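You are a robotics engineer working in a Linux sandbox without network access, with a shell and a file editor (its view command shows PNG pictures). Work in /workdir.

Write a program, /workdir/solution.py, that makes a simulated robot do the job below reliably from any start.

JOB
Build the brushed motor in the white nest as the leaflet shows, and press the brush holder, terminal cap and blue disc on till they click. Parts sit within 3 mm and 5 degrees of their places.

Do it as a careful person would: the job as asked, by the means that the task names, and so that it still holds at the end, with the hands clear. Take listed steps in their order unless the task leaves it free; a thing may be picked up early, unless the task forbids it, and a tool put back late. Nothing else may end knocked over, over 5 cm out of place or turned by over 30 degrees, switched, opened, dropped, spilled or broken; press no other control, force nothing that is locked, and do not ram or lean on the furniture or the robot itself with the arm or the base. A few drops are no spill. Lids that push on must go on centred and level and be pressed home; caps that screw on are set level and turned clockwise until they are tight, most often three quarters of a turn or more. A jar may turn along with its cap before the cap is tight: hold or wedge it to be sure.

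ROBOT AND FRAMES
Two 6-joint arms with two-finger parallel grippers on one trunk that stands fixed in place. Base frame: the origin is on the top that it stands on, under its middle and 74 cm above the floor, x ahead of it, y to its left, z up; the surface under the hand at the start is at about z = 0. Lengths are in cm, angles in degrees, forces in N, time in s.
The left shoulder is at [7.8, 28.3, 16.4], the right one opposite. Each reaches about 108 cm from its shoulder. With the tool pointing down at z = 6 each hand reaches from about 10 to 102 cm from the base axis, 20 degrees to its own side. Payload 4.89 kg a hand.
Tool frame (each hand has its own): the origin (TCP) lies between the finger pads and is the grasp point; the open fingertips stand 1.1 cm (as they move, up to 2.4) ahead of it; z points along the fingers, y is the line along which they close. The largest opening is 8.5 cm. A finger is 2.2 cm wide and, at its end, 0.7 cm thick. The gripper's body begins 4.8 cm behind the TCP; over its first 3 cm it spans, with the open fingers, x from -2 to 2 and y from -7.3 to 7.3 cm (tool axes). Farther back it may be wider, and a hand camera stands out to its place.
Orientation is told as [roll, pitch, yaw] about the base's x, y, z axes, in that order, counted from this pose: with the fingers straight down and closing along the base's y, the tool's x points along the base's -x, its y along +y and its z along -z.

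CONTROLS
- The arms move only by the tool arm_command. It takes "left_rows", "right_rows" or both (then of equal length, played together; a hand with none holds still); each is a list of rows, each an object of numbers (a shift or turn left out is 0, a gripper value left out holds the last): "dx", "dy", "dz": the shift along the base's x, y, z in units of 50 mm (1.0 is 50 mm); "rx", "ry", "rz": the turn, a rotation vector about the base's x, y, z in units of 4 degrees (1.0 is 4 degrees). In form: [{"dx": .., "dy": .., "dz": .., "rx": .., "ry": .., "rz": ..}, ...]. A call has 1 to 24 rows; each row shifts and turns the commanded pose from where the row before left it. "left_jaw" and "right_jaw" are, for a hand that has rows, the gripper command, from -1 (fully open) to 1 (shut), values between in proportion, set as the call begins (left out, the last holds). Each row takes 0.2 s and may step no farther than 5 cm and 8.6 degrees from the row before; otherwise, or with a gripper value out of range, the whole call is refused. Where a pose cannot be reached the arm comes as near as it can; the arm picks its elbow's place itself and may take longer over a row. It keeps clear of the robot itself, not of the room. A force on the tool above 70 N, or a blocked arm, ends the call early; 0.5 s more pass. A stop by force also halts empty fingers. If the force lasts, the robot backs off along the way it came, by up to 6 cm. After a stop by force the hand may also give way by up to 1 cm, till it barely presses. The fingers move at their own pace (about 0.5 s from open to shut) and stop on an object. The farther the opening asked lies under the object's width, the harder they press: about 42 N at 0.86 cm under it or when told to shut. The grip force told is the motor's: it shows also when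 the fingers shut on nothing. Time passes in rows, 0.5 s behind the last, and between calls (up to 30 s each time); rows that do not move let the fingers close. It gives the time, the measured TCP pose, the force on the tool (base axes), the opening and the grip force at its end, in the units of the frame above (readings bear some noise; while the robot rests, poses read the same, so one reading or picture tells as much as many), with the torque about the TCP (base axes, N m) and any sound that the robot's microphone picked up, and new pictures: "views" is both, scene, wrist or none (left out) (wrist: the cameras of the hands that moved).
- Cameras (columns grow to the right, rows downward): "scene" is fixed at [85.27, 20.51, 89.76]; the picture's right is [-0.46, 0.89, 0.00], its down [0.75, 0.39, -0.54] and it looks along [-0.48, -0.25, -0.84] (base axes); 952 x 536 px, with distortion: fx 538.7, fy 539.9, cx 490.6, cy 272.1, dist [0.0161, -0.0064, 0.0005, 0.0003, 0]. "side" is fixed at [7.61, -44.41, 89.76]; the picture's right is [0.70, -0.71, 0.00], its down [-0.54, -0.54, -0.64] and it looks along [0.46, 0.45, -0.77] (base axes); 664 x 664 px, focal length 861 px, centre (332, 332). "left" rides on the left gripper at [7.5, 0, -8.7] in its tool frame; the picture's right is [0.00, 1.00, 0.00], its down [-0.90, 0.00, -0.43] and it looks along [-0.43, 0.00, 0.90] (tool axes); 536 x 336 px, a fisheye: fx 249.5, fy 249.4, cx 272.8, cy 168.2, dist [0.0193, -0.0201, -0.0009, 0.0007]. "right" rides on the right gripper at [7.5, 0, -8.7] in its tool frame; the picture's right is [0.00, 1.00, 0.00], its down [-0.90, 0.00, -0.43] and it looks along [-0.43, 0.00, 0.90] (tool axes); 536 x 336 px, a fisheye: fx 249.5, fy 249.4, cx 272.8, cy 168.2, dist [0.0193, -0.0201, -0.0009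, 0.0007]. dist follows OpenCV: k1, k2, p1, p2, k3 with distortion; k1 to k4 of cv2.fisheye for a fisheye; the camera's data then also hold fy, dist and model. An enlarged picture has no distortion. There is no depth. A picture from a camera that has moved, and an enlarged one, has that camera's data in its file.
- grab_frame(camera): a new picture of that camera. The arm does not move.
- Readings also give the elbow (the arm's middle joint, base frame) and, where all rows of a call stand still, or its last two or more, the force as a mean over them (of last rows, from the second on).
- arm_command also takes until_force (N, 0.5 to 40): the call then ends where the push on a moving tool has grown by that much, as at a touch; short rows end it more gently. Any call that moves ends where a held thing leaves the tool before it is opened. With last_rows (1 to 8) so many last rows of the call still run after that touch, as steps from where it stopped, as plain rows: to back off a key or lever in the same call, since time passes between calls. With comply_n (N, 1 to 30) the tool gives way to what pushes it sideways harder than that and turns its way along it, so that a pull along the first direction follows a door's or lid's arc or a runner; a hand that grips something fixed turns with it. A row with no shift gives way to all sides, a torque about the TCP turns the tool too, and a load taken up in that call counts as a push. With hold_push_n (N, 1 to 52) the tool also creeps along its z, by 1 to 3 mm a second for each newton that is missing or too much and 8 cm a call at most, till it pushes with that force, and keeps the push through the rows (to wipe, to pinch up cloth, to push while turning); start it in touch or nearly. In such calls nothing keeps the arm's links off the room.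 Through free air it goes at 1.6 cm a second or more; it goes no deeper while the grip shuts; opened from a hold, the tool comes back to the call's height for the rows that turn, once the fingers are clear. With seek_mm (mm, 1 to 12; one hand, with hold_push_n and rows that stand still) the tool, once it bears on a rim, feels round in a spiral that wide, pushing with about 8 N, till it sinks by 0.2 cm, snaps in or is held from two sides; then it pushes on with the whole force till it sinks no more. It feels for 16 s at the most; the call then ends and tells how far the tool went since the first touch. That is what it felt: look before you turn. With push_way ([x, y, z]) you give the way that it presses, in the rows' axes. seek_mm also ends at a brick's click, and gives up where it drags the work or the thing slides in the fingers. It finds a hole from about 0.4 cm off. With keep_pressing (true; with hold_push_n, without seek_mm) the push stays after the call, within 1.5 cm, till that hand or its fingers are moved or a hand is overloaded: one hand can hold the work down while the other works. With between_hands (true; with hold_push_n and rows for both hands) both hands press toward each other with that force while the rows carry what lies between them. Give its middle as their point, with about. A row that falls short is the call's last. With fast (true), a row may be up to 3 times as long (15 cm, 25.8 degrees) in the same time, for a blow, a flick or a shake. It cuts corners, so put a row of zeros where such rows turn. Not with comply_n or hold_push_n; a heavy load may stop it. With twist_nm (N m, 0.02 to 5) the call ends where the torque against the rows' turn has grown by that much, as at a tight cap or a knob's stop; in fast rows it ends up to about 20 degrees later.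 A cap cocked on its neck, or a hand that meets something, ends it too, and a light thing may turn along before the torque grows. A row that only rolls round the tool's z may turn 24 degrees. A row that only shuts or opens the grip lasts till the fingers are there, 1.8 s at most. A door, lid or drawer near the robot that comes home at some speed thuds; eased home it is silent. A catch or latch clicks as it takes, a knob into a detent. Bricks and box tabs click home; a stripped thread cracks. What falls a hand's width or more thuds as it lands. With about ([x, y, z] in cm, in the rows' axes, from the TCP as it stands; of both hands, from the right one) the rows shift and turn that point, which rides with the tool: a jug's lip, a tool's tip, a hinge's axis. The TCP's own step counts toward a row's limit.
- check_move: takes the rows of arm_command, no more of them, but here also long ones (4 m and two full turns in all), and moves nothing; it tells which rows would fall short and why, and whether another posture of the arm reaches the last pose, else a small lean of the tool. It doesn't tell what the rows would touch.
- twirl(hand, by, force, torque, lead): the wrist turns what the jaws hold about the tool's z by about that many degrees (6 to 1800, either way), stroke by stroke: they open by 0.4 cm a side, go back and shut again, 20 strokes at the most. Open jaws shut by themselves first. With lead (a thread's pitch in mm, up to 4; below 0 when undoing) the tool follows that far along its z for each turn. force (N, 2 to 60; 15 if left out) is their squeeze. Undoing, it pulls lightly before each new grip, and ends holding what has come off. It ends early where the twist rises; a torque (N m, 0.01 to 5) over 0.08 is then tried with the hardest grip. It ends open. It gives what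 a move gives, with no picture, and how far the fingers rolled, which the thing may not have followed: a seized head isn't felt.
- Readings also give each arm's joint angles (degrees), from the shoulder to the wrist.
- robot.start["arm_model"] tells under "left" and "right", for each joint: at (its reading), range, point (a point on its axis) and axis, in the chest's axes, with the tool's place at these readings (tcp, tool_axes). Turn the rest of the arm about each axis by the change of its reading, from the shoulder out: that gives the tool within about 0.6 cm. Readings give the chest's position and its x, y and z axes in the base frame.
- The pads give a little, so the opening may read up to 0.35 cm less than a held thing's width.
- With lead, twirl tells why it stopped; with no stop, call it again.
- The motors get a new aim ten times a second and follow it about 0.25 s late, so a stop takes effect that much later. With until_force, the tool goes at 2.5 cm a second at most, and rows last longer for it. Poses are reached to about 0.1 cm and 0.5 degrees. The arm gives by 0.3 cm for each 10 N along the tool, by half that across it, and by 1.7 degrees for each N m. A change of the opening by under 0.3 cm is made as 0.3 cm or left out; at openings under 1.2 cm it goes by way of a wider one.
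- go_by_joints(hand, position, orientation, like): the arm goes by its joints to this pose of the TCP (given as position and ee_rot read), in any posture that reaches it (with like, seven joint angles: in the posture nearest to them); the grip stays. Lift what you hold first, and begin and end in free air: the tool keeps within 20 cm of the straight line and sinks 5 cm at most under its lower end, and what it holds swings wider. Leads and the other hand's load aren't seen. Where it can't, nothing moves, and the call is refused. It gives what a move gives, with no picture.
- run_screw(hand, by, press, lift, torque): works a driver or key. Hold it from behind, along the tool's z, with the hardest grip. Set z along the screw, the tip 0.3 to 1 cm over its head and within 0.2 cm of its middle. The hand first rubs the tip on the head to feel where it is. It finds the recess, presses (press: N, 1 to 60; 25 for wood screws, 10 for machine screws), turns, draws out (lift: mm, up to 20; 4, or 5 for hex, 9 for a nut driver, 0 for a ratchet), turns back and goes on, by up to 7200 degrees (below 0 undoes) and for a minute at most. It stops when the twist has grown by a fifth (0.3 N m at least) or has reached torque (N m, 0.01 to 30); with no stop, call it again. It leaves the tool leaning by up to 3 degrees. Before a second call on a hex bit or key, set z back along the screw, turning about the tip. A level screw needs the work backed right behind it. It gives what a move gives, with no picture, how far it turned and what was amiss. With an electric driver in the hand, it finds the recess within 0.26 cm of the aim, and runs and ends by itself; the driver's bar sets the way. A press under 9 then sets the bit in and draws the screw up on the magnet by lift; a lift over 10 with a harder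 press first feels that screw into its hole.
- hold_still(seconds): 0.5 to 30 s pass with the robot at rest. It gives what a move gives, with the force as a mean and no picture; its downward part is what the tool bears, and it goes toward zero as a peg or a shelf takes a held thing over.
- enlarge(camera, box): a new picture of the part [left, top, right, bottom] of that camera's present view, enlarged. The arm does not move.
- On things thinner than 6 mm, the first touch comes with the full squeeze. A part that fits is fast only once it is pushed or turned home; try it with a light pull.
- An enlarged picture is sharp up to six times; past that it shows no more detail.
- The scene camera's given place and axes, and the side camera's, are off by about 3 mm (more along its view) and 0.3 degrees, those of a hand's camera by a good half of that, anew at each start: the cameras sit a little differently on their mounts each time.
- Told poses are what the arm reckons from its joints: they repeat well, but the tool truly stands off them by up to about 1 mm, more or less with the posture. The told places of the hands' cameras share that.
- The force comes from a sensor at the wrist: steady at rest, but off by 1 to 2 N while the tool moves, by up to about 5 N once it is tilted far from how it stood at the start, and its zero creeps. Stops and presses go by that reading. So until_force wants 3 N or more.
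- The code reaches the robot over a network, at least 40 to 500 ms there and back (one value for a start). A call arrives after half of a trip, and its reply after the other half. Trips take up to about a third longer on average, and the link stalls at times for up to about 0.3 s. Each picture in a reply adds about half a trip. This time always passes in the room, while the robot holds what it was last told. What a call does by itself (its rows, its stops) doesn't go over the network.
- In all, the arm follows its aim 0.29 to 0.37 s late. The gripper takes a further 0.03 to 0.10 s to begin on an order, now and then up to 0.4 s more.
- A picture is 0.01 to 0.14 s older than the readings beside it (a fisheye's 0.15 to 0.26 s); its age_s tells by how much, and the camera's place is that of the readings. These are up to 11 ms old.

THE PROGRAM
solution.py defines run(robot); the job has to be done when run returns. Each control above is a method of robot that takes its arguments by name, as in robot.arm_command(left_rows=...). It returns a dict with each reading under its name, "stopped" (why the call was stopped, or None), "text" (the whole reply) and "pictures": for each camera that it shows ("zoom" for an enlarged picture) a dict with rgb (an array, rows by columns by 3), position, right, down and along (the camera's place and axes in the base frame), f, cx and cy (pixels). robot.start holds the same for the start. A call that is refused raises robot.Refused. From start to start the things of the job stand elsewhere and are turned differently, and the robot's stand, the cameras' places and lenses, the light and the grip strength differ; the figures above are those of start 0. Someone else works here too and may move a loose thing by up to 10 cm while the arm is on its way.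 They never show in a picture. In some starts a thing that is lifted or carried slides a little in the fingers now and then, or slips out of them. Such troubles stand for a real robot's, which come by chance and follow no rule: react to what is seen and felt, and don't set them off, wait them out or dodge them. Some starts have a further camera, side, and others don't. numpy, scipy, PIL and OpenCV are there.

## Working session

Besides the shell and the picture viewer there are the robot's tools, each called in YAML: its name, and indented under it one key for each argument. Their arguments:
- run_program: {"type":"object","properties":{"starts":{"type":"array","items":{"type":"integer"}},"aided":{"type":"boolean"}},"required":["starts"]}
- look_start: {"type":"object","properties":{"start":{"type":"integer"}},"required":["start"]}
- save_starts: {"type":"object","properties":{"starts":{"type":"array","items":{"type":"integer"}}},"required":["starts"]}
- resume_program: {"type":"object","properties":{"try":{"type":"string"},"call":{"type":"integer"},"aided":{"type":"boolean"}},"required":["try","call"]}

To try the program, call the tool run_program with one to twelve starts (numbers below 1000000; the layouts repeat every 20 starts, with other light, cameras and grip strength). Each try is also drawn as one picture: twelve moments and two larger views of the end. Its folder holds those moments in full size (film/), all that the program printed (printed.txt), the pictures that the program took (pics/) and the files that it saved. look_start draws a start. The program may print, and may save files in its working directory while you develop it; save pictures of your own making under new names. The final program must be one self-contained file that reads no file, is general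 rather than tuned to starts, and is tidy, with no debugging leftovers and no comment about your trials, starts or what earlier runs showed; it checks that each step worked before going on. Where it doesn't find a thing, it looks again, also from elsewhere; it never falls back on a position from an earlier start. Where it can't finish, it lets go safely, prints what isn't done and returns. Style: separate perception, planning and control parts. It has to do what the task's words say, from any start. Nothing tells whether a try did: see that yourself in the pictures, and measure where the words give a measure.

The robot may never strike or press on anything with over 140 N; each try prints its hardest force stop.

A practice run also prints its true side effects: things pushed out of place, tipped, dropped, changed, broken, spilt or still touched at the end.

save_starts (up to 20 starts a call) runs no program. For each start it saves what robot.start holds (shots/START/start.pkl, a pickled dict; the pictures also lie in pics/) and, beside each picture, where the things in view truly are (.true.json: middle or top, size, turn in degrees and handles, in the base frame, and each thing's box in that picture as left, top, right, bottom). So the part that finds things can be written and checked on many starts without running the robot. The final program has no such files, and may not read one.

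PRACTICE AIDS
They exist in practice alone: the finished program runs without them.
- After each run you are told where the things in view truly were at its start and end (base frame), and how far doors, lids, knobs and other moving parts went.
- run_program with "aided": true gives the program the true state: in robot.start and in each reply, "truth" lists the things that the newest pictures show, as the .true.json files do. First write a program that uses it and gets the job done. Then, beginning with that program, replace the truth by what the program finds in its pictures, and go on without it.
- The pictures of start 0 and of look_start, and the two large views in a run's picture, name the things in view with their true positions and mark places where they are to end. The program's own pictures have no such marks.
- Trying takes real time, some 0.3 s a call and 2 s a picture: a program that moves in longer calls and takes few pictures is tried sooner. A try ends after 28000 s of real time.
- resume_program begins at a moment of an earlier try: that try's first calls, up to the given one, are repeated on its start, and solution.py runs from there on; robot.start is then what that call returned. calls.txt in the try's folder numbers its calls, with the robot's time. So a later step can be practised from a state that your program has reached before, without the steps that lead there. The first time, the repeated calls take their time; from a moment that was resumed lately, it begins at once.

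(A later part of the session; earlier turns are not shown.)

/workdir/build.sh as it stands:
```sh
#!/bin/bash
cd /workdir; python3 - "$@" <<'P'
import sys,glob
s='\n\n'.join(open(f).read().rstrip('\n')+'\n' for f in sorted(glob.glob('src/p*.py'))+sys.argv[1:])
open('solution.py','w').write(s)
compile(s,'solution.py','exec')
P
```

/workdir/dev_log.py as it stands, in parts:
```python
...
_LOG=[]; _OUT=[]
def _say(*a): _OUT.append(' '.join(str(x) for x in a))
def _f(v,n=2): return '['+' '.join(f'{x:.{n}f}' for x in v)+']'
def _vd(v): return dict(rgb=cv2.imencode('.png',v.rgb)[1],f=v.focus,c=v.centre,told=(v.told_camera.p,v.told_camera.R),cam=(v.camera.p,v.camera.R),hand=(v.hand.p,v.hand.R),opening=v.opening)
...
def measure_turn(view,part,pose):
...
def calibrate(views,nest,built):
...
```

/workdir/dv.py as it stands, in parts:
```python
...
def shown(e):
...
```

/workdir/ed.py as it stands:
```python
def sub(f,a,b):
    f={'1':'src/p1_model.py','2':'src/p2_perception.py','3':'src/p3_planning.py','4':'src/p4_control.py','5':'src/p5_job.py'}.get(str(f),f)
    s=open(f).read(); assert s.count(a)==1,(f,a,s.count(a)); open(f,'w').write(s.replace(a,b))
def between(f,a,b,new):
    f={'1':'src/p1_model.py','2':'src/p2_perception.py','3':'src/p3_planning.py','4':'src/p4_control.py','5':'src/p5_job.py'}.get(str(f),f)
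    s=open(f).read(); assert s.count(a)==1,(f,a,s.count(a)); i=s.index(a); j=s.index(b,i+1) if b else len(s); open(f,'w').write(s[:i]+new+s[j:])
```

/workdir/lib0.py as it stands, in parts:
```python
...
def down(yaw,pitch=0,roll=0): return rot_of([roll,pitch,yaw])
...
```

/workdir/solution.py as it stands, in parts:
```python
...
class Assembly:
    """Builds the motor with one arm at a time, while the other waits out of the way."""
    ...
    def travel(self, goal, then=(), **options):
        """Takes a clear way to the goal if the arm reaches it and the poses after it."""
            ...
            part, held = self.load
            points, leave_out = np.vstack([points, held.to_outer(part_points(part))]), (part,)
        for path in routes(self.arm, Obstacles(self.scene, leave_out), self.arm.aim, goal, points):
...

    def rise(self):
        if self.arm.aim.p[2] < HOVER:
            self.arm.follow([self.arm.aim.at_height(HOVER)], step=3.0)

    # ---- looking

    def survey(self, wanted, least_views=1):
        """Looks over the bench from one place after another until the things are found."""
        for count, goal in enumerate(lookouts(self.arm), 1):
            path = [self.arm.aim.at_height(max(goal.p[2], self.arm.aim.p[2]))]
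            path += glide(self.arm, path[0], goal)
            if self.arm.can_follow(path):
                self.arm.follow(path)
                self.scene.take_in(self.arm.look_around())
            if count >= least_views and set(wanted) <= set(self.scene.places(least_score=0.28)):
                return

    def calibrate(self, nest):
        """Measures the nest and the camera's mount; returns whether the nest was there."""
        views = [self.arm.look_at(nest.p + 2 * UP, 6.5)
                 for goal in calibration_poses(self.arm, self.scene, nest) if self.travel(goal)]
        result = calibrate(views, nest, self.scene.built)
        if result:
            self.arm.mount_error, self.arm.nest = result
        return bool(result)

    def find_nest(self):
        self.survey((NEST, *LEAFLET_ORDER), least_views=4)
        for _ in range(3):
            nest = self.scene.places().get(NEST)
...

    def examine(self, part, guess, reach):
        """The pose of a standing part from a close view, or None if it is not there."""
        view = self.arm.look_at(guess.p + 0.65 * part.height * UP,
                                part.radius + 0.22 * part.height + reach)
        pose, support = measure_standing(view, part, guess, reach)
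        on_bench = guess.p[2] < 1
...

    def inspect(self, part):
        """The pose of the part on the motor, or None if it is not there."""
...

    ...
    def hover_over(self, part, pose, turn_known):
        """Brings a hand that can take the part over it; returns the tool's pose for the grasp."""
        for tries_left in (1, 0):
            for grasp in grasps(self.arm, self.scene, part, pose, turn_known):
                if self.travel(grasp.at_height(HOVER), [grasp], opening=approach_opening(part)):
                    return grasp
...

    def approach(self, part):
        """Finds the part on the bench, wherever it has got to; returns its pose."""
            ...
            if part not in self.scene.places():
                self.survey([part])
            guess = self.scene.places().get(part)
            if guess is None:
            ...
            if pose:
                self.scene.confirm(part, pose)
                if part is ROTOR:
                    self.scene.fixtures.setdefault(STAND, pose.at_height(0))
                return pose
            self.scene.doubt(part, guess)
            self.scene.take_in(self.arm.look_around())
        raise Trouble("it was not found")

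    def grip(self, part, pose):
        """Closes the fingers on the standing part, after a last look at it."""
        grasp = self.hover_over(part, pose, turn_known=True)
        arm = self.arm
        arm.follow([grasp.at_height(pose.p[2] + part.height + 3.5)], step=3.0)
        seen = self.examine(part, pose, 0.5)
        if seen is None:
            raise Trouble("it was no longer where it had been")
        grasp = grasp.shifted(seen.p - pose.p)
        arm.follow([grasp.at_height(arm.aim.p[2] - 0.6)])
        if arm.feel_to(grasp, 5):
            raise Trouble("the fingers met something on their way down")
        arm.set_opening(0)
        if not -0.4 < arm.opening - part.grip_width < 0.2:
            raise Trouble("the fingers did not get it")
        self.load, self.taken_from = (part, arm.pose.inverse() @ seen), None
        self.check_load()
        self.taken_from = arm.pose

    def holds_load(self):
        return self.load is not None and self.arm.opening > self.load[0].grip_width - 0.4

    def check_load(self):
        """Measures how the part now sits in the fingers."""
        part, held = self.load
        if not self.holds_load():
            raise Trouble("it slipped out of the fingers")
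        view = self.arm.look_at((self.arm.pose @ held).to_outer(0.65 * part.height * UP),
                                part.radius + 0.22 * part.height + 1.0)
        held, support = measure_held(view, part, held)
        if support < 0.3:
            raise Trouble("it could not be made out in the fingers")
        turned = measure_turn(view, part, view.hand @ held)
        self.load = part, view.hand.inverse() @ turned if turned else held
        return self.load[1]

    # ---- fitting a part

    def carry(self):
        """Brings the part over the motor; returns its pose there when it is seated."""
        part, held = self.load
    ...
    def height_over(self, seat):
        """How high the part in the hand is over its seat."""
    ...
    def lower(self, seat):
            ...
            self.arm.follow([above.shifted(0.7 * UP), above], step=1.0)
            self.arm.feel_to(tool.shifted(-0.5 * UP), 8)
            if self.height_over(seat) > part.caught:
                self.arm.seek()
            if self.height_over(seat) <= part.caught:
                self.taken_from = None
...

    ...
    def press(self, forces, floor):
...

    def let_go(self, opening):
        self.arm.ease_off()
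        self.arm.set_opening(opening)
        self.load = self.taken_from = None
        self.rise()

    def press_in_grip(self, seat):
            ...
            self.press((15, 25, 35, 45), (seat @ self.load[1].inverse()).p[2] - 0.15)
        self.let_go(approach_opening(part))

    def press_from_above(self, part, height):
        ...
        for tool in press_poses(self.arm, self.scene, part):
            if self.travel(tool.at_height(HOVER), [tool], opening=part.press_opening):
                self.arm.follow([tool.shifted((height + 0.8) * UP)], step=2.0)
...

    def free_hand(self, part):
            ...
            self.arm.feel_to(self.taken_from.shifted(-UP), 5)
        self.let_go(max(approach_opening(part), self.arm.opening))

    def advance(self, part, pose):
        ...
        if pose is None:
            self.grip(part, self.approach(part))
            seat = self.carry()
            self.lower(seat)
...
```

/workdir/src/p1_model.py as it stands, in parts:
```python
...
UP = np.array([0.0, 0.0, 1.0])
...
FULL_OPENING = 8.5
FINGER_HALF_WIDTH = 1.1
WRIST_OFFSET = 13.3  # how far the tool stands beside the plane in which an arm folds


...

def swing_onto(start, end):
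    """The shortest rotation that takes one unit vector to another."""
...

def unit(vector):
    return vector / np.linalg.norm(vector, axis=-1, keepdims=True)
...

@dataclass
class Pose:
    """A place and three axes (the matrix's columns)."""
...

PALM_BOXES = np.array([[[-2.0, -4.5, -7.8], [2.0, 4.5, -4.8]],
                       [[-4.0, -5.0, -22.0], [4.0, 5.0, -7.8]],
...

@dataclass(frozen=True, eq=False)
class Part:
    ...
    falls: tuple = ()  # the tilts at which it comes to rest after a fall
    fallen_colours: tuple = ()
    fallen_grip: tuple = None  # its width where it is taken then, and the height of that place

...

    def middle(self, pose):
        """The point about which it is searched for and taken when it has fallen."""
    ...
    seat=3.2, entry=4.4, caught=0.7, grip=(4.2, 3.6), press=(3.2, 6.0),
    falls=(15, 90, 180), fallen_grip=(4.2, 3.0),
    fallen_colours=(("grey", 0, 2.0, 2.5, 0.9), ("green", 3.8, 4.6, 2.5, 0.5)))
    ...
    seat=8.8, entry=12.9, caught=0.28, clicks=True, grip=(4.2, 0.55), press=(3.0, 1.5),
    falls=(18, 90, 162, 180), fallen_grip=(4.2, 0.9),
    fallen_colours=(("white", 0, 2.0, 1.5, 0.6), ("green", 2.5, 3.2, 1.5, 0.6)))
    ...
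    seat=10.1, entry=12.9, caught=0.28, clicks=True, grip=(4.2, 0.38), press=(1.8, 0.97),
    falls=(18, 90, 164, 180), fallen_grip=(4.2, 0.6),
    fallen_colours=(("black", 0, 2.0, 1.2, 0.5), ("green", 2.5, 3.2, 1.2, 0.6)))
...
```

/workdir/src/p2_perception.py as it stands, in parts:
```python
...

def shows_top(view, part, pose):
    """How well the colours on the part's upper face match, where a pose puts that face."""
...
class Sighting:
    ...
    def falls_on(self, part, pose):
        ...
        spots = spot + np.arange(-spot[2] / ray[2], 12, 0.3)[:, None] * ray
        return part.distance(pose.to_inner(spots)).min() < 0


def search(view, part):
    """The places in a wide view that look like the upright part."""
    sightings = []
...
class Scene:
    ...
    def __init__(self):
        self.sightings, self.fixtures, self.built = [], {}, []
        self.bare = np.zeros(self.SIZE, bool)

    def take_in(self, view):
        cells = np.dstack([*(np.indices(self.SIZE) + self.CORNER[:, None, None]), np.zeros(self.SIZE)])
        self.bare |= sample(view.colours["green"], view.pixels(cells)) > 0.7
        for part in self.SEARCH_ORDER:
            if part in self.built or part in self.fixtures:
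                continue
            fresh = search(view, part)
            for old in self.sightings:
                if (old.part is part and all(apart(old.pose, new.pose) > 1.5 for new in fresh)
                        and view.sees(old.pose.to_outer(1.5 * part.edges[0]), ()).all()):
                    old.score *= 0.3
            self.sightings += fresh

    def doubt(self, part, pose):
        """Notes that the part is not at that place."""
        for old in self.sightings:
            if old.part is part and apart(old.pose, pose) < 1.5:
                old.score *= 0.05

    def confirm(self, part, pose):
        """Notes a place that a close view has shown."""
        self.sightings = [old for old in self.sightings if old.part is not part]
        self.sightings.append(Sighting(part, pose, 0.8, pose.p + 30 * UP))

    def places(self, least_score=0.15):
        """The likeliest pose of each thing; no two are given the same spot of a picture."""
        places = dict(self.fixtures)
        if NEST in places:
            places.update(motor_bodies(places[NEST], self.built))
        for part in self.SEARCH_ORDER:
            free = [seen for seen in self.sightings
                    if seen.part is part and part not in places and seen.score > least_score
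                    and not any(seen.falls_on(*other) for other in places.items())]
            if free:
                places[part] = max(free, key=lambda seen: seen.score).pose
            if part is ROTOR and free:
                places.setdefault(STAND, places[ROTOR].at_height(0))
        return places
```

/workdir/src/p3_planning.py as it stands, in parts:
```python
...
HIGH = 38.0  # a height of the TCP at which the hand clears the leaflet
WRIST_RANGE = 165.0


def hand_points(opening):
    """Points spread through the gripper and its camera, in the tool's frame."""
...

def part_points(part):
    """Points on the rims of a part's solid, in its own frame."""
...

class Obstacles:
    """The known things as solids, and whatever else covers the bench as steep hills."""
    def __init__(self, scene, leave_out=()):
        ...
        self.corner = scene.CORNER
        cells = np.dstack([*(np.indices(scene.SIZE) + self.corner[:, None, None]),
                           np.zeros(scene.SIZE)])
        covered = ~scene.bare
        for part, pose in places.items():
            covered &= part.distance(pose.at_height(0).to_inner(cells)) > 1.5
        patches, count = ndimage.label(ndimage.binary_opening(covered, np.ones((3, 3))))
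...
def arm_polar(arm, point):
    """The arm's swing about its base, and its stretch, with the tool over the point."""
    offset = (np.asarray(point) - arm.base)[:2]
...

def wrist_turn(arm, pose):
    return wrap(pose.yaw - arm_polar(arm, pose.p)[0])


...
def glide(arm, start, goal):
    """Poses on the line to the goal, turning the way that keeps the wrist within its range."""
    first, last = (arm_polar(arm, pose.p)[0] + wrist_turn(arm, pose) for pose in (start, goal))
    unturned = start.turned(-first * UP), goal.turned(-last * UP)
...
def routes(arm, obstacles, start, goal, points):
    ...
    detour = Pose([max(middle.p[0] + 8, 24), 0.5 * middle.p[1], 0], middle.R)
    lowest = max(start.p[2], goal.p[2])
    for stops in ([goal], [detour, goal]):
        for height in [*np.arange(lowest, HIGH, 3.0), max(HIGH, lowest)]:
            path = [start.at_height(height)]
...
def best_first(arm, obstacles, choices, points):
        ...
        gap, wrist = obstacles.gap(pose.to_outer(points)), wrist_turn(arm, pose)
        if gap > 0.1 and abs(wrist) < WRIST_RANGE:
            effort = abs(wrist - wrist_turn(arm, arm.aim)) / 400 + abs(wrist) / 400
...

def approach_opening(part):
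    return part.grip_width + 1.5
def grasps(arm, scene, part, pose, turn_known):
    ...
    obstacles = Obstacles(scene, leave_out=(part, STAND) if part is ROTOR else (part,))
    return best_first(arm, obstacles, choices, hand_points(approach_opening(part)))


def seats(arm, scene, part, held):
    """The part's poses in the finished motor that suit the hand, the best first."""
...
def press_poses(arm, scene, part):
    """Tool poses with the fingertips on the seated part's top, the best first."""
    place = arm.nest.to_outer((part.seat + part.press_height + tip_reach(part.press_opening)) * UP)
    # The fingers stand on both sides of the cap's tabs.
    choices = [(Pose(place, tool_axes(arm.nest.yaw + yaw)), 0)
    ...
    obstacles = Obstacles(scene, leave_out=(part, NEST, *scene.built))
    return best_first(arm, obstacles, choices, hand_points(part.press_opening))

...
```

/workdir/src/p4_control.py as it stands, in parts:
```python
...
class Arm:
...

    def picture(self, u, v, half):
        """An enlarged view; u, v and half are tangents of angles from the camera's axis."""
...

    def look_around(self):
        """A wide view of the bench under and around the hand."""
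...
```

```bash
cd /workdir && cat > e1.py <<'E'
from ed import *
# ---- model
sub(1,'''WRIST_OFFSET = 13.3  # how far the tool stands beside the plane in which an arm folds
''','''WRIST_BACK = 24.2  # how far the wrist lies behind the TCP
WRIST_OFFSET = 13.3  # how far the wrist stands beside the plane in which an arm folds
''')
sub(1,'FINGER_HALF_WIDTH = 1.1\n','')
between(1,'def swing_onto','def unit','')
between(1,'PALM_BOXES =','@dataclass(frozen','''HAND_BOXES = np.array([[[-2.0, -4.5, -7.8], [2.0, 4.5, -4.8]],  # the palm
                       [[-4.0, -5.0, -22.0], [4.0, 5.0, -7.8]],  # the gripper's body
                       [[4.0, -2.5, -13.0], [10.0, 2.5, -7.2]],  # the camera
                       [[-6.0, -7.0, -30.0], [6.0, 7.0, -22.0]]])  # the wrist


''')
sub(1,'''    fallen_colours: tuple = ()
''','''    fallen_colours: tuple = ()  # as colours, about its middle
    face: tuple = None  # a ring of colour that tells its top from its foot
''')
sub(1,'''    def middle(self, pose):''','''    def width(self, pose):
        """How wide it is where the fingers take it."""
        return (self.grip if pose.upright else self.fallen_grip)[0]

    def middle(self, pose):''')
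sub(1,'falls=(15, 90, 180), fallen_grip=(4.2, 3.0),','falls=(15, 90, 180), fallen_grip=(4.2, 3.0), face=("metal", 0, 1.8, 6.0, 0.6),')
sub(1,'falls=(18, 90, 162, 180), fallen_grip=(4.2, 0.9),','falls=(18, 90, 162, 180), fallen_grip=(4.2, 0.9), face=("yellow", 0.7, 1.6, 1.3, 0.03),')
sub(1,'falls=(18, 90, 164, 180), fallen_grip=(4.2, 0.6),','falls=(18, 90, 164, 180), fallen_grip=(4.2, 0.6), face=("yellow", 0.3, 0.65, 1.3, 0.3),')
# ---- perception
between(2,'def shows_top','@dataclass\nclass Sighting','''def shows_foot(view, part, pose):
    """Whether a lying part turns its foot to the camera, where the pose has its top."""
    if not part.face or not 60 < pose.tilt < 120:
        return False
    colour, inner, outer, height, least = part.face
    around = np.array([*map(heading, range(0, 360, 5))])
    points = pose.to_outer(np.linspace(inner, outer, 8)[:, None, None] * around + height * UP)
    facing = unit(view.camera.p - pose.to_outer(height * UP)) @ pose.R[:, 2]
    return facing > 0.15 and sample(view.colours[colour], view.pixels(points)).mean() < least


def recognise(view, part, guess, reach):
    """The pose of the part within reach of the guess, or None if it is not there."""
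    if guess.upright:
        pose, support = measure_standing(view, part, guess, reach)
        on_bench = guess.p[2] < 1
        if support < 0.4 or (on_bench and likeness(view, part.colours, pose.p, CELL)[1].max() < 0.4):
            return None
        return measure_turn(view, part, pose)
    guesses = fallen_guesses(part, part.middle(guess), part.falls, guess.yaw, 20)
    pose, support = measure_fallen(view, part, guesses, reach)
    if support < 0.3 or pose.upright:
        return None
    return pose.turned(180 * UP, part.middle(pose)) if shows_foot(view, part, pose) else pose


''')
sub(2,'''        return part.distance(pose.to_inner(spots)).min() < 0
''','''        return part.distance(pose.to_inner(spots)).min() < 0

    def matches(self, part, pose):
        return self.part is part and self.pose.upright == pose.upright and apart(self.pose, pose) < 1.5
''')
sub(2,'''        self.sightings, self.fixtures, self.built = [], {}, []
''','''        self.sightings, self.doubts, self.fixtures, self.built = [], [], {}, []
''')
between(2,'    def take_in(self, view):','    def places(self','''    def take_in(self, view):
        """Notes the bare bench and the standing parts that a wide view shows."""
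        self.bare |= sample(view.colours["green"], view.pixels(self.cells)) > 0.7
        for part in self.SEARCH_ORDER:
            if part in self.built or part in self.fixtures:
                continue
            fresh = search(view, part)
            for old in self.sightings:
                if (old.part is part and old.pose.upright
                        and not any(new.matches(part, old.pose) for new in fresh)
                        and view.sees(old.pose.to_outer(1.5 * part.edges[0]), ()).all()):
                    old.score *= 0.3
            self.add(fresh)

    def take_in_fallen(self, view, part):
        """Notes where a wide view may show the part tipped over."""
        others = [other for other in self.places().items() if other[0] is not part]
        self.add(search_fallen(view, part, others))

    def add(self, sightings):
        for seen in sightings:
            seen.score *= 0.3 ** sum(seen.matches(*doubt) for doubt in self.doubts)
        self.sightings += sightings

    def doubt(self, part, pose):
        """Notes that the part is not at that place."""
        self.doubts.append((part, pose))
        for old in self.sightings:
            if old.matches(part, pose):
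                old.score *= 0.05

    def confirm(self, part, pose):
        """Notes a place that a close view has shown."""
        self.forget(part)
        self.sightings.append(Sighting(part, pose, 0.8, pose.p + 30 * UP))

    def forget(self, part):
        self.sightings = [old for old in self.sightings if old.part is not part]
        self.doubts = [doubt for doubt in self.doubts if doubt[0] is not part]

''')
sub(2,'''        self.bare = np.zeros(self.SIZE, bool)
''','''        self.bare = np.zeros(self.SIZE, bool)
        self.cells = np.dstack([*(np.indices(self.SIZE) + self.CORNER[:, None, None]), 0 * self.bare])
''')
# ---- planning
sub(3,'WRIST_RANGE = 165.0\n','''WRIST_RANGE = 165.0
LEANING_WRIST_RANGE = 80.0  # within this, the wrist of a leaning hand stays clear of the bench
MOST_LEAN = 75.0
''')
sub(3,'PALM_BOXES','HAND_BOXES')
between(3,'def part_points','class Obstacles','''def lowest(pose, points):
    return pose.to_outer(points)[:, 2].min()


''')
sub(3,'''        cells = np.dstack([*(np.indices(scene.SIZE) + self.corner[:, None, None]),
                           np.zeros(scene.SIZE)])
''','')
sub(3,'to_inner(cells))','to_inner(scene.cells))')
sub(3,'and its stretch, with the tool over the point','and its stretch, with the wrist over the point')
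sub(3,'''def wrist_turn(arm, pose):
    return wrap(pose.yaw - arm_polar(arm, pose.p)[0])
''','''def arm_swing(arm, pose):
    return arm_polar(arm, pose.to_outer([0, 0, -WRIST_BACK]))[0]


def wrist_turn(arm, pose):
    return wrap(pose.yaw - arm_swing(arm, pose))
''')
sub(3,'(arm_polar(arm, pose.p)[0] + wrist_turn(arm, pose) for','(arm_swing(arm, pose) + wrist_turn(arm, pose) for')
sub(3,'''    lowest = max(start.p[2], goal.p[2])
''','''    least = max(start.p[2], goal.p[2])
''')
sub(3,'[*np.arange(lowest, HIGH, 3.0), max(HIGH, lowest)]','[*np.arange(least, HIGH, 3.0), max(HIGH, least)]')
sub(3,'abs(wrist) < WRIST_RANGE:','abs(wrist) < (WRIST_RANGE if pose.tilt > 140 else LEANING_WRIST_RANGE):')
between(3,'def approach_opening','def seats','''def standing_grasps(part, pose, turn_known):
    """Grasps from straight above, each with its cost."""
    width, height = part.grip
    place = pose.p + (height + tip_reach(width)) * UP
    # With two marks lined up toward the camera, their turn is read best.
    lined_up = turn_known and part.marks and part.marks[-1] == 2
    first = pose.yaw if lined_up else 0
    return [(Pose(place, tool_axes(first + yaw)), abs(wrap(yaw, 180)) / 60 if lined_up else 0)
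            for yaw in range(0, 360, 15)]


def leaning_grasps(part, pose):
    """Grasps across a fallen part that lean toward its top, each with its cost."""
    choices, width = [], part.width(pose)
    for yaw in range(0, 360, 30) if pose.tilt > 172 else [180]:
        for lean in (30, 15, 0):
            axes = tool_axes(pose.yaw + yaw, -min(lean, pose.tilt))
            tool = Pose(part.middle(pose) + (0.8 - tip_reach(width)) * axes[:, 2], axes)
            lift = max(0.15 - lowest(tool, hand_points(width)), 0)
            choices.append((tool.shifted(lift * UP), -lean / 10))
    return choices


def grasps(arm, scene, part, pose, turn_known):
    """Tool poses for taking the part, the best first."""
    choices = standing_grasps(part, pose, turn_known) if pose.upright else leaning_grasps(part, pose)
    obstacles = Obstacles(scene, leave_out=(part, STAND) if part is ROTOR and pose.upright else (part,))
    return best_first(arm, obstacles, choices, hand_points(part.width(pose) + SPARE_OPENING))


def put_downs(arm, scene, part, held):
    """Tool poses for setting a fallen part down as upright as the hand can lean, the best first."""
    lean = min(180 - held.tilt, MOST_LEAN)
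    hand, load = hand_points(arm.opening + SPARE_OPENING), held.to_outer(part.hull)
    choices = []
    for shift in grid(16, 4, heading(0), heading(90)):
        place = arm.aim.at_height(0).p + shift
        for yaw in (-50, 0, 50):
            tool = Pose(place, tool_axes(arm_polar(arm, place)[0] + yaw, lean))
            height = max(0.2 - lowest(tool, hand), -lowest(tool, load))
            choices.append((tool.shifted(height * UP), np.linalg.norm(shift) / 30))
    # The part gets room to drop flat and to be taken again.
    room = held.to_outer(part.hull * [2.5, 2.5, 1])
    return best_first(arm, Obstacles(scene, (part,)), choices, np.vstack([hand, room]))


''')
sub(3,'MOST_LEAN = 75.0\n','MOST_LEAN = 75.0\nSPARE_OPENING = 1.5  # how much wider than a part the fingers open\n')
sub(3,'''                       hand_points(approach_opening(part)))
    return [tool @ held for tool in tools]
''','''                       hand_points(arm.opening + SPARE_OPENING))
    return [tool @ held for tool in tools]


def deepest(part, tool):
    """Where letting down ends: a little past the seat, but with the fingers out of the can."""
    rim = CAN.seat + CAN.height
    over_rim = rim + 0.1 - lowest(tool, hand_points(part.grip[0])) if part in (MAGNET, ROTOR) else -1
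    return tool.shifted(max(over_rim, -0.5) * UP)
''')
sub(3,'''    place = arm.nest.to_outer((part.seat + part.press_height + tip_reach(part.press_opening)) * UP)
''','''    opening, height = part.press
    place = arm.nest.to_outer((part.seat + height + tip_reach(opening)) * UP)
''')
sub(3,'hand_points(part.press_opening)','hand_points(opening)')
# ---- control
sub(4,'''    def look_around(self):''','''    def look_at_part(self, part, pose, margin):
        spread = part.height * (0.22 if pose.upright else 0.55)
        return self.look_at(pose.to_outer(0.65 * part.height * UP), part.radius + spread + margin)

    def look_around(self):''')
# ---- job
sub(5,'held.to_outer(part_points(part))','held.to_outer(part.hull)')
between(5,'    def rise(self):','    def calibrate(self','''    def rise(self):
        """Lifts the hand clear and points it straight down."""
        above = self.arm.aim.at_height(max(self.arm.aim.p[2], HOVER))
        self.arm.follow([above, Pose(above.p, tool_axes(above.yaw))], step=3.0)

    # ---- looking

    def survey(self, wanted, least_views=1):
        """Looks over the bench from place after place until the things are found; returns the views."""
        views = []
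        for goal in lookouts(self.arm):
            path = [self.arm.aim.at_height(max(goal.p[2], self.arm.aim.p[2]))]
            path += glide(self.arm, path[0], goal)
            if self.arm.can_follow(path):
                self.arm.follow(path)
                views.append(self.arm.look_around())
                self.scene.take_in(views[-1])
            if len(views) >= least_views and set(wanted) <= set(self.scene.places(least_score=0.28)):
                break
        return views

    def search_for(self, part):
        """Looks for a missing part; if it stands nowhere, it may have tipped over."""
        views = self.survey([part])
        if part not in self.scene.places(least_score=0.28):
            for view in views:
                self.scene.take_in_fallen(view, part)

''')
between(5,'    def examine(self','    def inspect(self','''    def examine(self, part, guess, reach):
        """The pose of a part from a close view, or None if it is not there."""
        return recognise(self.arm.look_at_part(part, guess, reach), part, guess, reach)

''')
sub(5,'''                if self.travel(grasp.at_height(HOVER), [grasp], opening=approach_opening(part)):''',
'''                if self.travel(grasp.at_height(HOVER), [grasp], opening=opening):''')
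sub(5,'''        for tries_left in (1, 0):
''','''        opening = part.width(pose) + SPARE_OPENING
        for tries_left in (1, 0):
''')
sub(5,'''                self.survey([part])
            guess''','''                self.search_for(part)
            guess''')
sub(5,'''            self.scene.doubt(part, guess)
            self.scene.take_in(self.arm.look_around())
''','''            self.scene.doubt(part, guess)
            self.rise()
            self.scene.take_in(self.arm.look_around())
''')
between(5,'    def grip(self','    # ---- fitting a part','''    def grip(self, part, pose):
        """Closes the fingers on the part, after a last look at it."""
        grasp = self.hover_over(part, pose, turn_known=True)
        arm = self.arm
        arm.follow([grasp.at_height(pose.to_outer(part.hull)[:, 2].max() + 3.5)], step=3.0)
        seen = self.examine(part, pose, 0.5)
        if seen is None or seen.R[:, 2] @ pose.R[:, 2] < 0.9:
            self.scene.doubt(part, pose)
            raise Trouble("it was no longer where it had been")
        shift = (part.middle(seen) - part.middle(pose)) * [1, 1, 0]
        grasp = grasp.shifted(shift)
        arm.follow([grasp.at_height(arm.aim.p[2] - 0.6)])
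        if arm.feel_to(grasp, 5):
            raise Trouble("the fingers met something on their way down")
        arm.set_opening(0)
        if not -0.4 < arm.opening - part.width(pose) < 0.2:
            raise Trouble("the fingers did not get it")
        self.scene.forget(part)
        # The pads turn a lying part parallel to themselves.
        self.load = part, arm.pose.inverse() @ (seen if seen.upright else pose.shifted(shift))
        self.check_load()
        self.taken_from = arm.pose

    def holds_load(self):
        return self.load is not None and self.arm.opening > self.load[0].grip[0] - 0.4

    def check_load(self):
        """Measures how the part now sits in the fingers."""
        part, held = self.load
        if not self.holds_load():
            raise Trouble("it slipped out of the fingers")
        view = self.arm.look_at_part(part, self.arm.pose @ held, 1.0)
        held, support = measure_held(view, part, held)
        if support < 0.3:
            raise Trouble("it could not be made out in the fingers")
        turned = measure_turn(view, part, view.hand @ held)
        self.load = part, view.hand.inverse() @ turned if turned else held
        return self.load[1]

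    def stand_up(self):
        """Sets the fallen part in the hand on its foot, where the bench is free."""
        for tool in put_downs(self.arm, self.scene, *self.load):
            if self.travel(tool.at_height(HOVER), [tool], step=3.0):
                self.arm.follow([tool.shifted(1.5 * UP)], step=2.0)
                self.arm.feel_to(tool, 4)
                self.let_go()
                return self.scene.take_in(self.arm.look_around())
        raise Trouble("there was no room to stand it up")

    def take(self, part):
        """Takes the part from the bench; all but the rotor are first stood up if they have fallen."""
        for _ in range(4):
            pose = self.approach(part)
            self.grip(part, pose)
            if pose.upright or part is ROTOR:
                return
            self.stand_up()
        raise Trouble("it would not stand")

''')
sub(5,'''            self.arm.feel_to(tool.shifted(-0.5 * UP), 8)
            if self.height_over(seat) > part.caught:
                self.arm.seek()
''','''            bottom = deepest(part, tool)
            self.arm.feel_to(bottom, 8)
            if self.height_over(seat) > part.caught:
                self.arm.seek()
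                if self.arm.pose.p[2] < bottom.p[2]:
                    self.arm.follow([self.arm.aim.at_height(bottom.p[2])], step=1.0)
''')
sub(5,'''    def let_go(self, opening):
        self.arm.ease_off()
        self.arm.set_opening(opening)
''','''    def let_go(self):
        self.arm.ease_off()
        self.arm.set_opening(self.arm.opening + SPARE_OPENING)
''')
sub(5,'        self.let_go(approach_opening(part))\n','        self.let_go()\n')
sub(5,'opening=part.press_opening','opening=part.press[0]')
sub(5,'self.let_go(max(approach_opening(part), self.arm.opening))','self.let_go()')
sub(5,'''            self.grip(part, self.approach(part))
''','''            self.take(part)
''')
E
python3 e1.py && ./build.sh dev_log.py && python3 t.py | head -8; grep -n "approach_opening\|grip_width\|press_opening" src/*.py dev_log.py
```

```text
20 nest 0.1 0.86/0.27 | blue 0.1 0.83/0.00 | roto 0.1 0.60/0.00 | term 0.0 0.89/0.04 | brus 0.0 0.84/0.14 | flux 0.1 0.75/0.07 | magn 0.1 0.68/0.38 | can 0.2 0.74/0.18 8.2
21 nest 0.2 0.89/0.39 | blue 0.2 0.81/0.00 | roto 0.2 0.74/0.00 | term 0.2 0.95/0.04 | brus 0.1 0.88/0.23 | flux 0.1 0.75/0.00 | magn 0.1 0.77/0.21 | can 0.1 0.63/0.18 8.6
22 nest 0.3 0.88/0.41 | blue 0.3 0.79/0.00 | roto 0.2 0.69/0.00 | term 0.4 0.99/0.23 | brus 0.3 0.93/0.40 | flux 0.4 0.68/0.00 | magn 0.3 0.74/0.18 | can 0.4 0.57/0.14 7.4
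23 nest 0.2 0.82/0.29 | blue 0.2 0.78/0.00 | roto 0.4 0.52/0.12 | term 0.2 0.89/0.03 | brus 0.3 0.77/0.32 | flux 0.1 0.55/0.06 | magn 0.1 0.74/0.14 | can 0.1 0.48/0.16 5.1
24 nest 0.2 0.80/0.23 | blue 0.1 0.68/0.00 | roto 0.1 0.50/0.00 | term 0.1 0.95/0.29 | brus 0.3 0.83/0.21 | flux 0.2 0.72/0.00 | magn 0.2 0.66/0.33 | can 0.2 0.65/0.16 6.5
25 nest 0.2 0.81/0.20 | blue 0.2 0.87/0.00 | roto 0.3 0.69/0.00 | term 0.2 0.90/0.23 | brus 0.2 0.88/0.36 | flux 0.2 0.77/0.10 | magn 0.2 0.73/0.23 | can 0.4 0.64/0.17 6.0
26 nest 0.2 0.82/0.34 | blue 0.3 0.76/0.00 | roto 0.2 0.66/0.00 | term 0.3 0.78/0.00 | brus 0.2 0.89/0.29 | flux 0.2 0.84/0.00 | magn 0.2 0.64/0.24 | can 0.1 0.57/0.18 5.3
27 nest 0.1 0.87/0.21 | blue 0.1 0.81/0.00 | roto 0.1 0.43/0.00 | term 0.3 0.91/0.03 | brus 0.2 0.78/0.16 | flux 0.1 0.80/0.00 | magn 0.1 0.65/0.34 | can 0.2 0.66/0.20 5.4
```

```bash
cd /workdir && cat > e2.py <<'E'
from ed import *
sub(4,'''    def picture(self''','''    def release(self):
        """Opens a little if the fingers are squeezing."""
        if self.reading[f"{self.side}_grip_force"] > 5:
            self.set_opening(self.opening + SPARE_OPENING)

    def picture(self''')
sub(5,'self.arm.set_opening(self.arm.opening + SPARE_OPENING)','self.arm.release()')
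sub(5,'''        self.scene.forget(part)
        # The pads''','''        # The pads''')
sub(5,'''                self.let_go()
                return self.scene.take_in''','''                self.scene.forget(self.load[0])
                self.let_go()
                return self.scene.take_in''')
sub(5,'''        return recognise(self.arm.look_at_part(part, guess, reach), part, guess, reach)
''','''        pose = recognise(self.arm.look_at_part(part, guess, reach), part, guess, reach)
        if pose:
            self.scene.confirm(part, pose)
        return pose
''')
sub(5,'''                self.scene.confirm(part, pose)
                if part is ROTOR''','''                if part is ROTOR''')
sub(5,'''            self.scene.doubt(part, pose)
            raise Trouble("it was no longer where it had been")''','''            raise Trouble("it was not as it had been seen")''')
sub(2,'''    def matches(self, part, pose):
        return self.part is part and self.pose.upright == pose.upright and apart(self.pose, pose) < 1.5
''','''    def matches(self, part, pose, reach=1.5):
        return (self.part is part and self.pose.upright == pose.upright
                and apart(self.pose, pose) < reach)
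''')
sub(2,'seen.matches(*doubt) for','seen.matches(*doubt, reach=0.7) for')
E
python3 e2.py
cat >> dev_log.py <<'E'
_rec=recognise
def recognise(view,part,guess,reach):
    r=_rec(view,part,guess,reach)
    if not guess.upright:
        _LOG.append(dict(kind='fallen',part=part.name,view=_vd(view),guess=(guess.p,guess.R),pose=((r or guess).p,(r or guess).R),support=_LAST[0]))
        _say(f'#{len(_LOG)-1} fallen',part.name,_f(part.middle(guess),1),f't{guess.tilt:.0f} y{wrap(guess.yaw):.0f} ->',r and f'{_f(part.middle(r),1)} t{r.tilt:.0f} y{wrap(r.yaw):.0f}',f'sup {_LAST[0]:.2f}')
    return r
_LAST=[0]; _mf=measure_fallen
def measure_fallen(*a):
    r=_mf(*a); _LAST[0]=r[1]; return r
_sf=Assembly.search_for
def _search_for(self,part):
    _sf(self,part); _say('  found',*[f'{s.score:.2f}@{_f(s.pose.p[:2] if s.pose.upright else part.middle(s.pose)[:2],0)}t{s.pose.tilt:.0f}' for s in sorted((s for s in self.scene.sightings if s.part is part),key=lambda s:-s.score)[:8]])
Assembly.search_for=_search_for
E
cat > dev_tip.py <<'E'
# experiment: each part is let fall once, tilted, on its way to the nest
KEY={'can':'motor can','flux sleeve':'sleeve','magnet ring':'magnet','rotor':'rotor','brush holder':'brush','terminal cap':'terminal','blue disc':'disc'}
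def _truth(robot,part):
    for cam in ('scene','right','left'):
        T=robot.grab_frame(camera=cam).get('truth') or []
        T=T.items() if isinstance(T,dict) else [(t['name'],t) for t in T]
        r=[t for n,t in T if KEY[part.name] in n]
        if r: return {k:r[0][k] for k in ('centre','yaw','tilt') if k in r[0]}
_carry=Assembly.carry; _DONE=set(); _RNG=[]
def _tip(self):
    part=self.load[0]; arm=self.arm
    if not _RNG: _RNG.append(np.random.default_rng(int(abs(arm.robot.start['right_position'][0]*100))+SEED))
    rng=_RNG[0]
    if part in _DONE or part.name not in WHICH: return _carry(self)
    _DONE.add(part)
    up=arm.aim.at_height(20); arm.follow([up],step=3.0)
    tilt={CAN:60,SLEEVE:60,MAGNET:60,ROTOR:25}.get(part,rng.uniform(70,85))
    held=self.load[1]; ob=Obstacles(self.scene,(part,)); pts=np.vstack([hand_points(6.0),held.to_outer(part.hull*[3,3,1])])
    ch=[]
    for sh in grid(16,4,heading(0),heading(90)):
        pl=arm.aim.at_height(0).p+sh
        for yaw in (-50,0,50):
            t=Pose(pl,tool_axes(arm_polar(arm,pl)[0]+yaw,tilt)); ch.append((t.shifted((rng.uniform(1,5)-lowest(t,pts))*UP),rng.uniform(0,.3)+np.linalg.norm(pl[:2]-arm.nest.p[:2])/40))
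    for t in best_first(arm,ob,ch,pts):
        if self.travel(t.at_height(HOVER),[t],step=3.0):
            arm.follow([t]); arm.release(); arm.command([row()]*6); self.load=None; self.rise(); arm.set_opening(0)
            _say('DROP',part.name,_truth(arm.robot,part)); raise Trouble('dropped')
    return _carry(self)
Assembly.carry=_tip
SEED=0
WHICH=('can','flux sleeve','magnet ring','rotor','brush holder','terminal cap','blue disc')
E
./build.sh dev_log.py dev_tip.py; grep -h " standing" runs/017*/log.txt | awk '{for(i=1;i<=NF;i++) if($i=="sup") print $(i+1), $3, $(i+3)}' | sort -n | head -20
```

```text
0.01 can 0.00
0.03 can 0.00
0.04 can 0.00
0.08 brush 0.00
0.58 flux 0.99
0.60 rotor 0.98
0.60 rotor 0.98
0.62 flux 0.99
0.63 can 1.00
0.63 flux 0.99
0.66 can 1.00
0.67 can 1.00
0.67 flux 1.00
0.68 flux 0.99
0.68 rotor 0.98
0.68 rotor 0.98
0.68 rotor 0.98
0.69 flux 0.99
0.70 flux 0.99
0.70 rotor 0.98
```

run_program:
  starts: [2,5,9]
  aided: true

```text
start 2: the program ran to its end; ended at 343 s after 146 calls; force stops 0; side effects: bm can on the floor; picture: runs/019_start2/film.png
truly, at the start (base frame, cm): large motor can middle [20.3, 19.0, 3.0], turned 128.0 degrees; flux sleeve middle [10.7, 14.9, 1.6], turned -15.0 degrees; ferrite magnet ring middle [25.7, 31.6, 1.8], turned 60.0 degrees; large wound rotor middle [22.0, -9.0, 6.3], turned -90.0 degrees; brush holder middle [27.6, -1.9, 0.8], turned 37.0 degrees; terminal cap middle [22.6, -19.1, 0.8], turned -46.0 degrees; speed sensor disc middle [14.3, -5.1, 0.7], turned 23.0 degrees; parts bin middle [50.5, 53.0, 3.0], turned -93.0 degrees; leaflet middle [43.4, 4.2, 13.3], turned -94.0 degrees
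truly, at the end (base frame, cm): large motor can middle [-22.0, 62.6, -71.9], turned 62.0 degrees; flux sleeve middle [10.4, 15.8, 1.6], turned -19.0 degrees; ferrite magnet ring middle [25.7, 31.6, 1.8], turned 60.0 degrees; large wound rotor middle [22.0, -9.0, 6.3], turned -90.0 degrees; brush holder middle [27.6, -1.9, 0.8], turned 37.0 degrees; terminal cap middle [22.6, -19.1, 0.8], turned -46.0 degrees; speed sensor disc middle [14.3, -5.1, 0.7], turned 23.0 degrees; leaflet middle [43.4, 4.2, 13.3], turned -94.0 degrees
The can needs another attempt: dropped. | The can needs another attempt: the right arm did not get where it was sent. | The can needs another attempt: no hand can get at it. | The can needs another attempt: no hand can get at it. | The can needs another attempt: no hand can get at it. | The can needs another attempt: no hand can get at it. | The can needs another attempt: no hand can get at it. |

start 5: the program ran to its end; ended at 463 s after 212 calls; force stops 0; side effects: none; picture: runs/019_start5/film.png
truly, at the start (base frame, cm): large motor can middle [25.4, 22.8, 3.0], turned 71.0 degrees; flux sleeve middle [17.5, 19.8, 1.6], turned -5.0 degrees; ferrite magnet ring middle [11.4, 6.5, 1.8], turned 48.0 degrees; large wound rotor middle [27.0, -4.0, 6.3], turned -90.0 degrees; brush holder middle [34.2, -8.8, 0.8], turned -102.0 degrees; terminal cap middle [6.4, -10.3, 0.8], turned 141.0 degrees; speed sensor disc middle [14.3, -15.6, 0.7], turned 73.0 degrees; leaflet middle [41.8, 22.3, 13.3], turned -83.0 degrees; parts bin middle [55.5, 58.0, 3.0], turned -93.0 degrees; parts bin middle [55.5, -38.0, 3.0], turned -87.0 degrees
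truly, at the end (base frame, cm): large motor can middle [11.4, 6.2, 6.6], turned -51.0 degrees; flux sleeve middle [17.7, 20.0, 1.6], turned -5.0 degrees; ferrite magnet ring middle [11.3, 6.5, 1.8], turned 47.0 degrees; large wound rotor middle [27.0, -4.0, 6.3], turned -90.0 degrees; brush holder middle [34.2, -8.8, 0.8], turned -102.0 degrees; terminal cap middle [6.4, -10.3, 0.8], turned 141.0 degrees; speed sensor disc middle [14.3, -15.6, 0.7], turned 73.0 degrees; leaflet middle [41.8, 22.3, 13.3], turned -83.0 degrees
The can needs another attempt: dropped. | The can needs another attempt: the right arm did not get where it was sent. | The can needs another attempt: no hand can get at it. | The can needs another attempt: the left arm did not get where it was sent. | The can needs another attempt: no hand can get at it. | The can needs another attempt: no hand can get at it. | The can needs another attempt: no h

start 9: the program ran to its end; ended at 358 s after 153 calls; force stops 0; side effects: bm can on the floor; picture: runs/019_start9/film.png
truly, at the start (base frame, cm): large motor can middle [27.0, 7.1, 3.0], turned 180.0 degrees; flux sleeve middle [26.1, -12.4, 1.6], turned 13.0 degrees; ferrite magnet ring middle [20.5, -2.4, 1.8], turned 0.0 degrees; large wound rotor middle [42.0, -19.0, 6.3], turned -90.0 degrees; brush holder middle [49.3, 6.8, 0.8], turned -61.0 degrees; terminal cap middle [34.4, -30.6, 0.8], turned -49.0 degrees; speed sensor disc middle [41.6, 9.1, 0.7], turned 57.0 degrees; leaflet middle [66.1, -5.6, 13.3], turned -89.0 degrees; parts bin middle [70.5, -53.0, 3.0], turned -87.0 degrees; parts bin middle [70.5, 43.0, 3.0], turned -93.0 degrees
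truly, at the end (base frame, cm): large motor can middle [7.3, -37.9, -71.9], turned -114.0 degrees; flux sleeve middle [21.6, -13.5, 1.6], turned 18.0 degrees; ferrite magnet ring middle [20.5, -2.4, 1.8], turned 0.0 degrees; large wound rotor middle [42.0, -19.0, 6.3], turned -90.0 degrees; brush holder middle [49.3, 6.8, 0.8], turned -61.0 degrees; terminal cap middle [34.4, -30.6, 0.8], turned -49.0 degrees; speed sensor disc middle [41.6, 9.1, 0.7], turned 57.0 degrees
The can needs another attempt: dropped. | The can needs another attempt: the right arm did not get where it was sent. | The can needs another attempt: no hand can get at it. | The can needs another attempt: no hand can get at it. | The can needs another attempt: no hand can get at it. | The can needs another attempt: no hand can get at it. | The can needs another attempt: no hand can get at it. |
```

```bash
cd /workdir && for s in 2 5 9; do echo == $s; head -30 runs/019_start$s/log.txt | tail -22 | cut -c1-220; done; sed -n 20,34p runs/019_start5/calls.txt | cut -c1-250
```

```text
== 2
   t69 r [20.31 18.93 5.76] yaw 75 o 4.2 F [0.6 -0.5 1.3]  
#7 held can [-0.08 -0.04 5.77] d [-0.08 -0.01 0.01] rot [0.1 -0.3 0.0] sup 0.88 
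   t80 r [12.35 10.92 12.87] yaw 69 o 5.68 F [0.0 -0.3 -0.6]   heard: thud, thud
   t84 r [12.31 10.94 17.99] yaw 69 o 0.0 F [0.4 0.6 -0.2]  
DROP can {'centre': [-22.3, 62.3, -71.9], 'yaw': 59.0, 'tilt': 90}
>> The can needs another attempt: dropped.
#8 wide [12 11 18]
#9 standing can [19.90 19.88 0.00] d [-0.43 0.95 0.00] rot [0.0 0.0 0.0] sup 0.08 like 0.00
#10 wide [20 19 18]
#11 wide [42 -18 34]
#12 wide [42 18 34]
#13 wide [22 20 34]
#14 wide [24 -14 34]
#15 wide [32 -0 34]
#16 wide [40 -36 34]
#17 wide [58 -20 34]
#18 wide [58 20 34]
  found 0.76@[35 -13]t92 0.74@[34 -13]t89 0.74@[50 -14]t93 0.69@[37 -14]t93 0.66@[47 30]t92 0.65@[36 -15]t88 0.63@[36 -14]t91 0.59@[51 22]t90
>> The can needs another attempt: the right arm did not get where it was sent.
#19 wide [24 -39 35]
#20 cal 6 ('[-0.00 0.10 -0.03]', '[0.05 0.00 -0.11]', '[17.06 4.92 0.00]', -269.97, 0.04)
>> The can needs another attempt: no hand can get at it.
== 5
   t73 r [25.43 22.79 5.75] yaw 75 o 4.17 F [-0.6 0.5 0.5]  
#7 held can [-0.03 -0.02 5.77] d [-0.06 0.04 0.02] rot [-0.2 -0.2 -0.0] sup 0.90 
   t89 r [13.42 14.74 18.00] yaw 69 o 0.0 F [0.1 0.7 0.0]  
DROP can {'centre': [7.8, 17.6, 2.1], 'yaw': -11.0, 'tilt': 90}
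>> The can needs another attempt: dropped.
#8 wide [13 15 18]
#9 standing can [26.26 22.95 0.00] d [0.79 0.22 0.00] rot [0.0 0.0 -0.0] sup 0.02 like 0.00
#10 wide [25 23 18]
#11 standing can [8.38 17.53 0.00] d [0.04 -0.03 0.00] rot [0.0 0.0 -0.0] sup 0.09 like 0.76
#12 wide [8 18 18]
#13 wide [42 -18 34]
#14 wide [42 18 34]
#15 wide [22 20 34]
#16 wide [24 -14 34]
#17 wide [32 0 34]
#18 wide [40 -36 34]
#19 wide [58 -20 34]
#20 wide [58 20 34]
  found 0.79@[51 5]t88 0.78@[8 18]t91 0.76@[46 41]t88 0.72@[37 2]t94 0.67@[37 2]t93 0.66@[50 5]t98 0.63@[8 18]t89 0.59@[50 4]t90
>> The can needs another attempt: the right arm did not get where it was sent.
#21 wide [23 -39 35]
#22 cal 6 ('[-0.11 0.18 -0.19]', '[0.23 -0.17 -0.25]', '[21.92 10.00 0.00]', -269.97, 0.04)
== 9
   t71 r [26.90 7.21 5.75] yaw 60 o 4.16 F [-0.2 -0.4 0.2]  
#7 held can [0.05 0.02 5.77] d [0.02 0.07 0.02] rot [0.0 -0.1 0.0] sup 0.84 
   t82 r [34.94 -8.81 12.31] yaw 31 o 5.68 F [0.3 0.5 3.2]   heard: thud, thud
   t85 r [34.99 -8.83 18.04] yaw 31 o 5.68 F [0.0 0.1 0.0]   heard: thud, thud
   t86 r [34.98 -8.83 18.03] yaw 31 o 0.0 F [0.5 0.0 0.2]  
DROP can {'centre': [8.2, -35.7, -71.9], 'yaw': -114.0, 'tilt': 90}
>> The can needs another attempt: dropped.
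#8 wide [35 -9 18]
#9 on_motor can [37.05 -4.85 3.28] d [0.12 0.15 0.08] rot [0.0 0.0 0.0] sup 0.11 
#10 on_motor can [36.88 -5.02 4.23] d [-0.04 -0.01 1.03] rot [0.0 0.0 0.0] sup 0.16 
#11 on_motor can [37.08 -5.17 3.05] d [0.15 -0.16 -0.15] rot [0.0 0.0 0.0] sup 0.09 
#12 on_motor can [36.90 -4.98 4.22] d [-0.03 0.03 1.02] rot [0.0 0.0 0.0] sup 0.16 
#13 standing can [27.28 7.12 0.00] d [0.35 -0.03 0.00] rot [0.0 0.0 -0.0] sup 0.00 like 0.00
#14 wide [27 7 18]
#15 wide [42 -18 34]
#16 wide [42 18 34]
#17 wide [22 20 34]
#18 wide [24 -14 34]
#19 wide [32 0 34]
#20 wide [40 -36 34]
#21 wide [58 -20 34]
#22 wide [58 20 34]
20 40.0 s enlarge
21 40.3 s check_move
22 43.8 s arm_command
23 44.0 s enlarge
24 44.2 s check_move
25 47.8 s arm_command
26 47.9 s enlarge
27 48.1 s check_move
28 51.7 s arm_command
29 51.8 s enlarge
30 52.1 s check_move
31 55.6 s arm_command
32 55.7 s enlarge
33 57.6 s check_move
34 62.7 s arm_command
```

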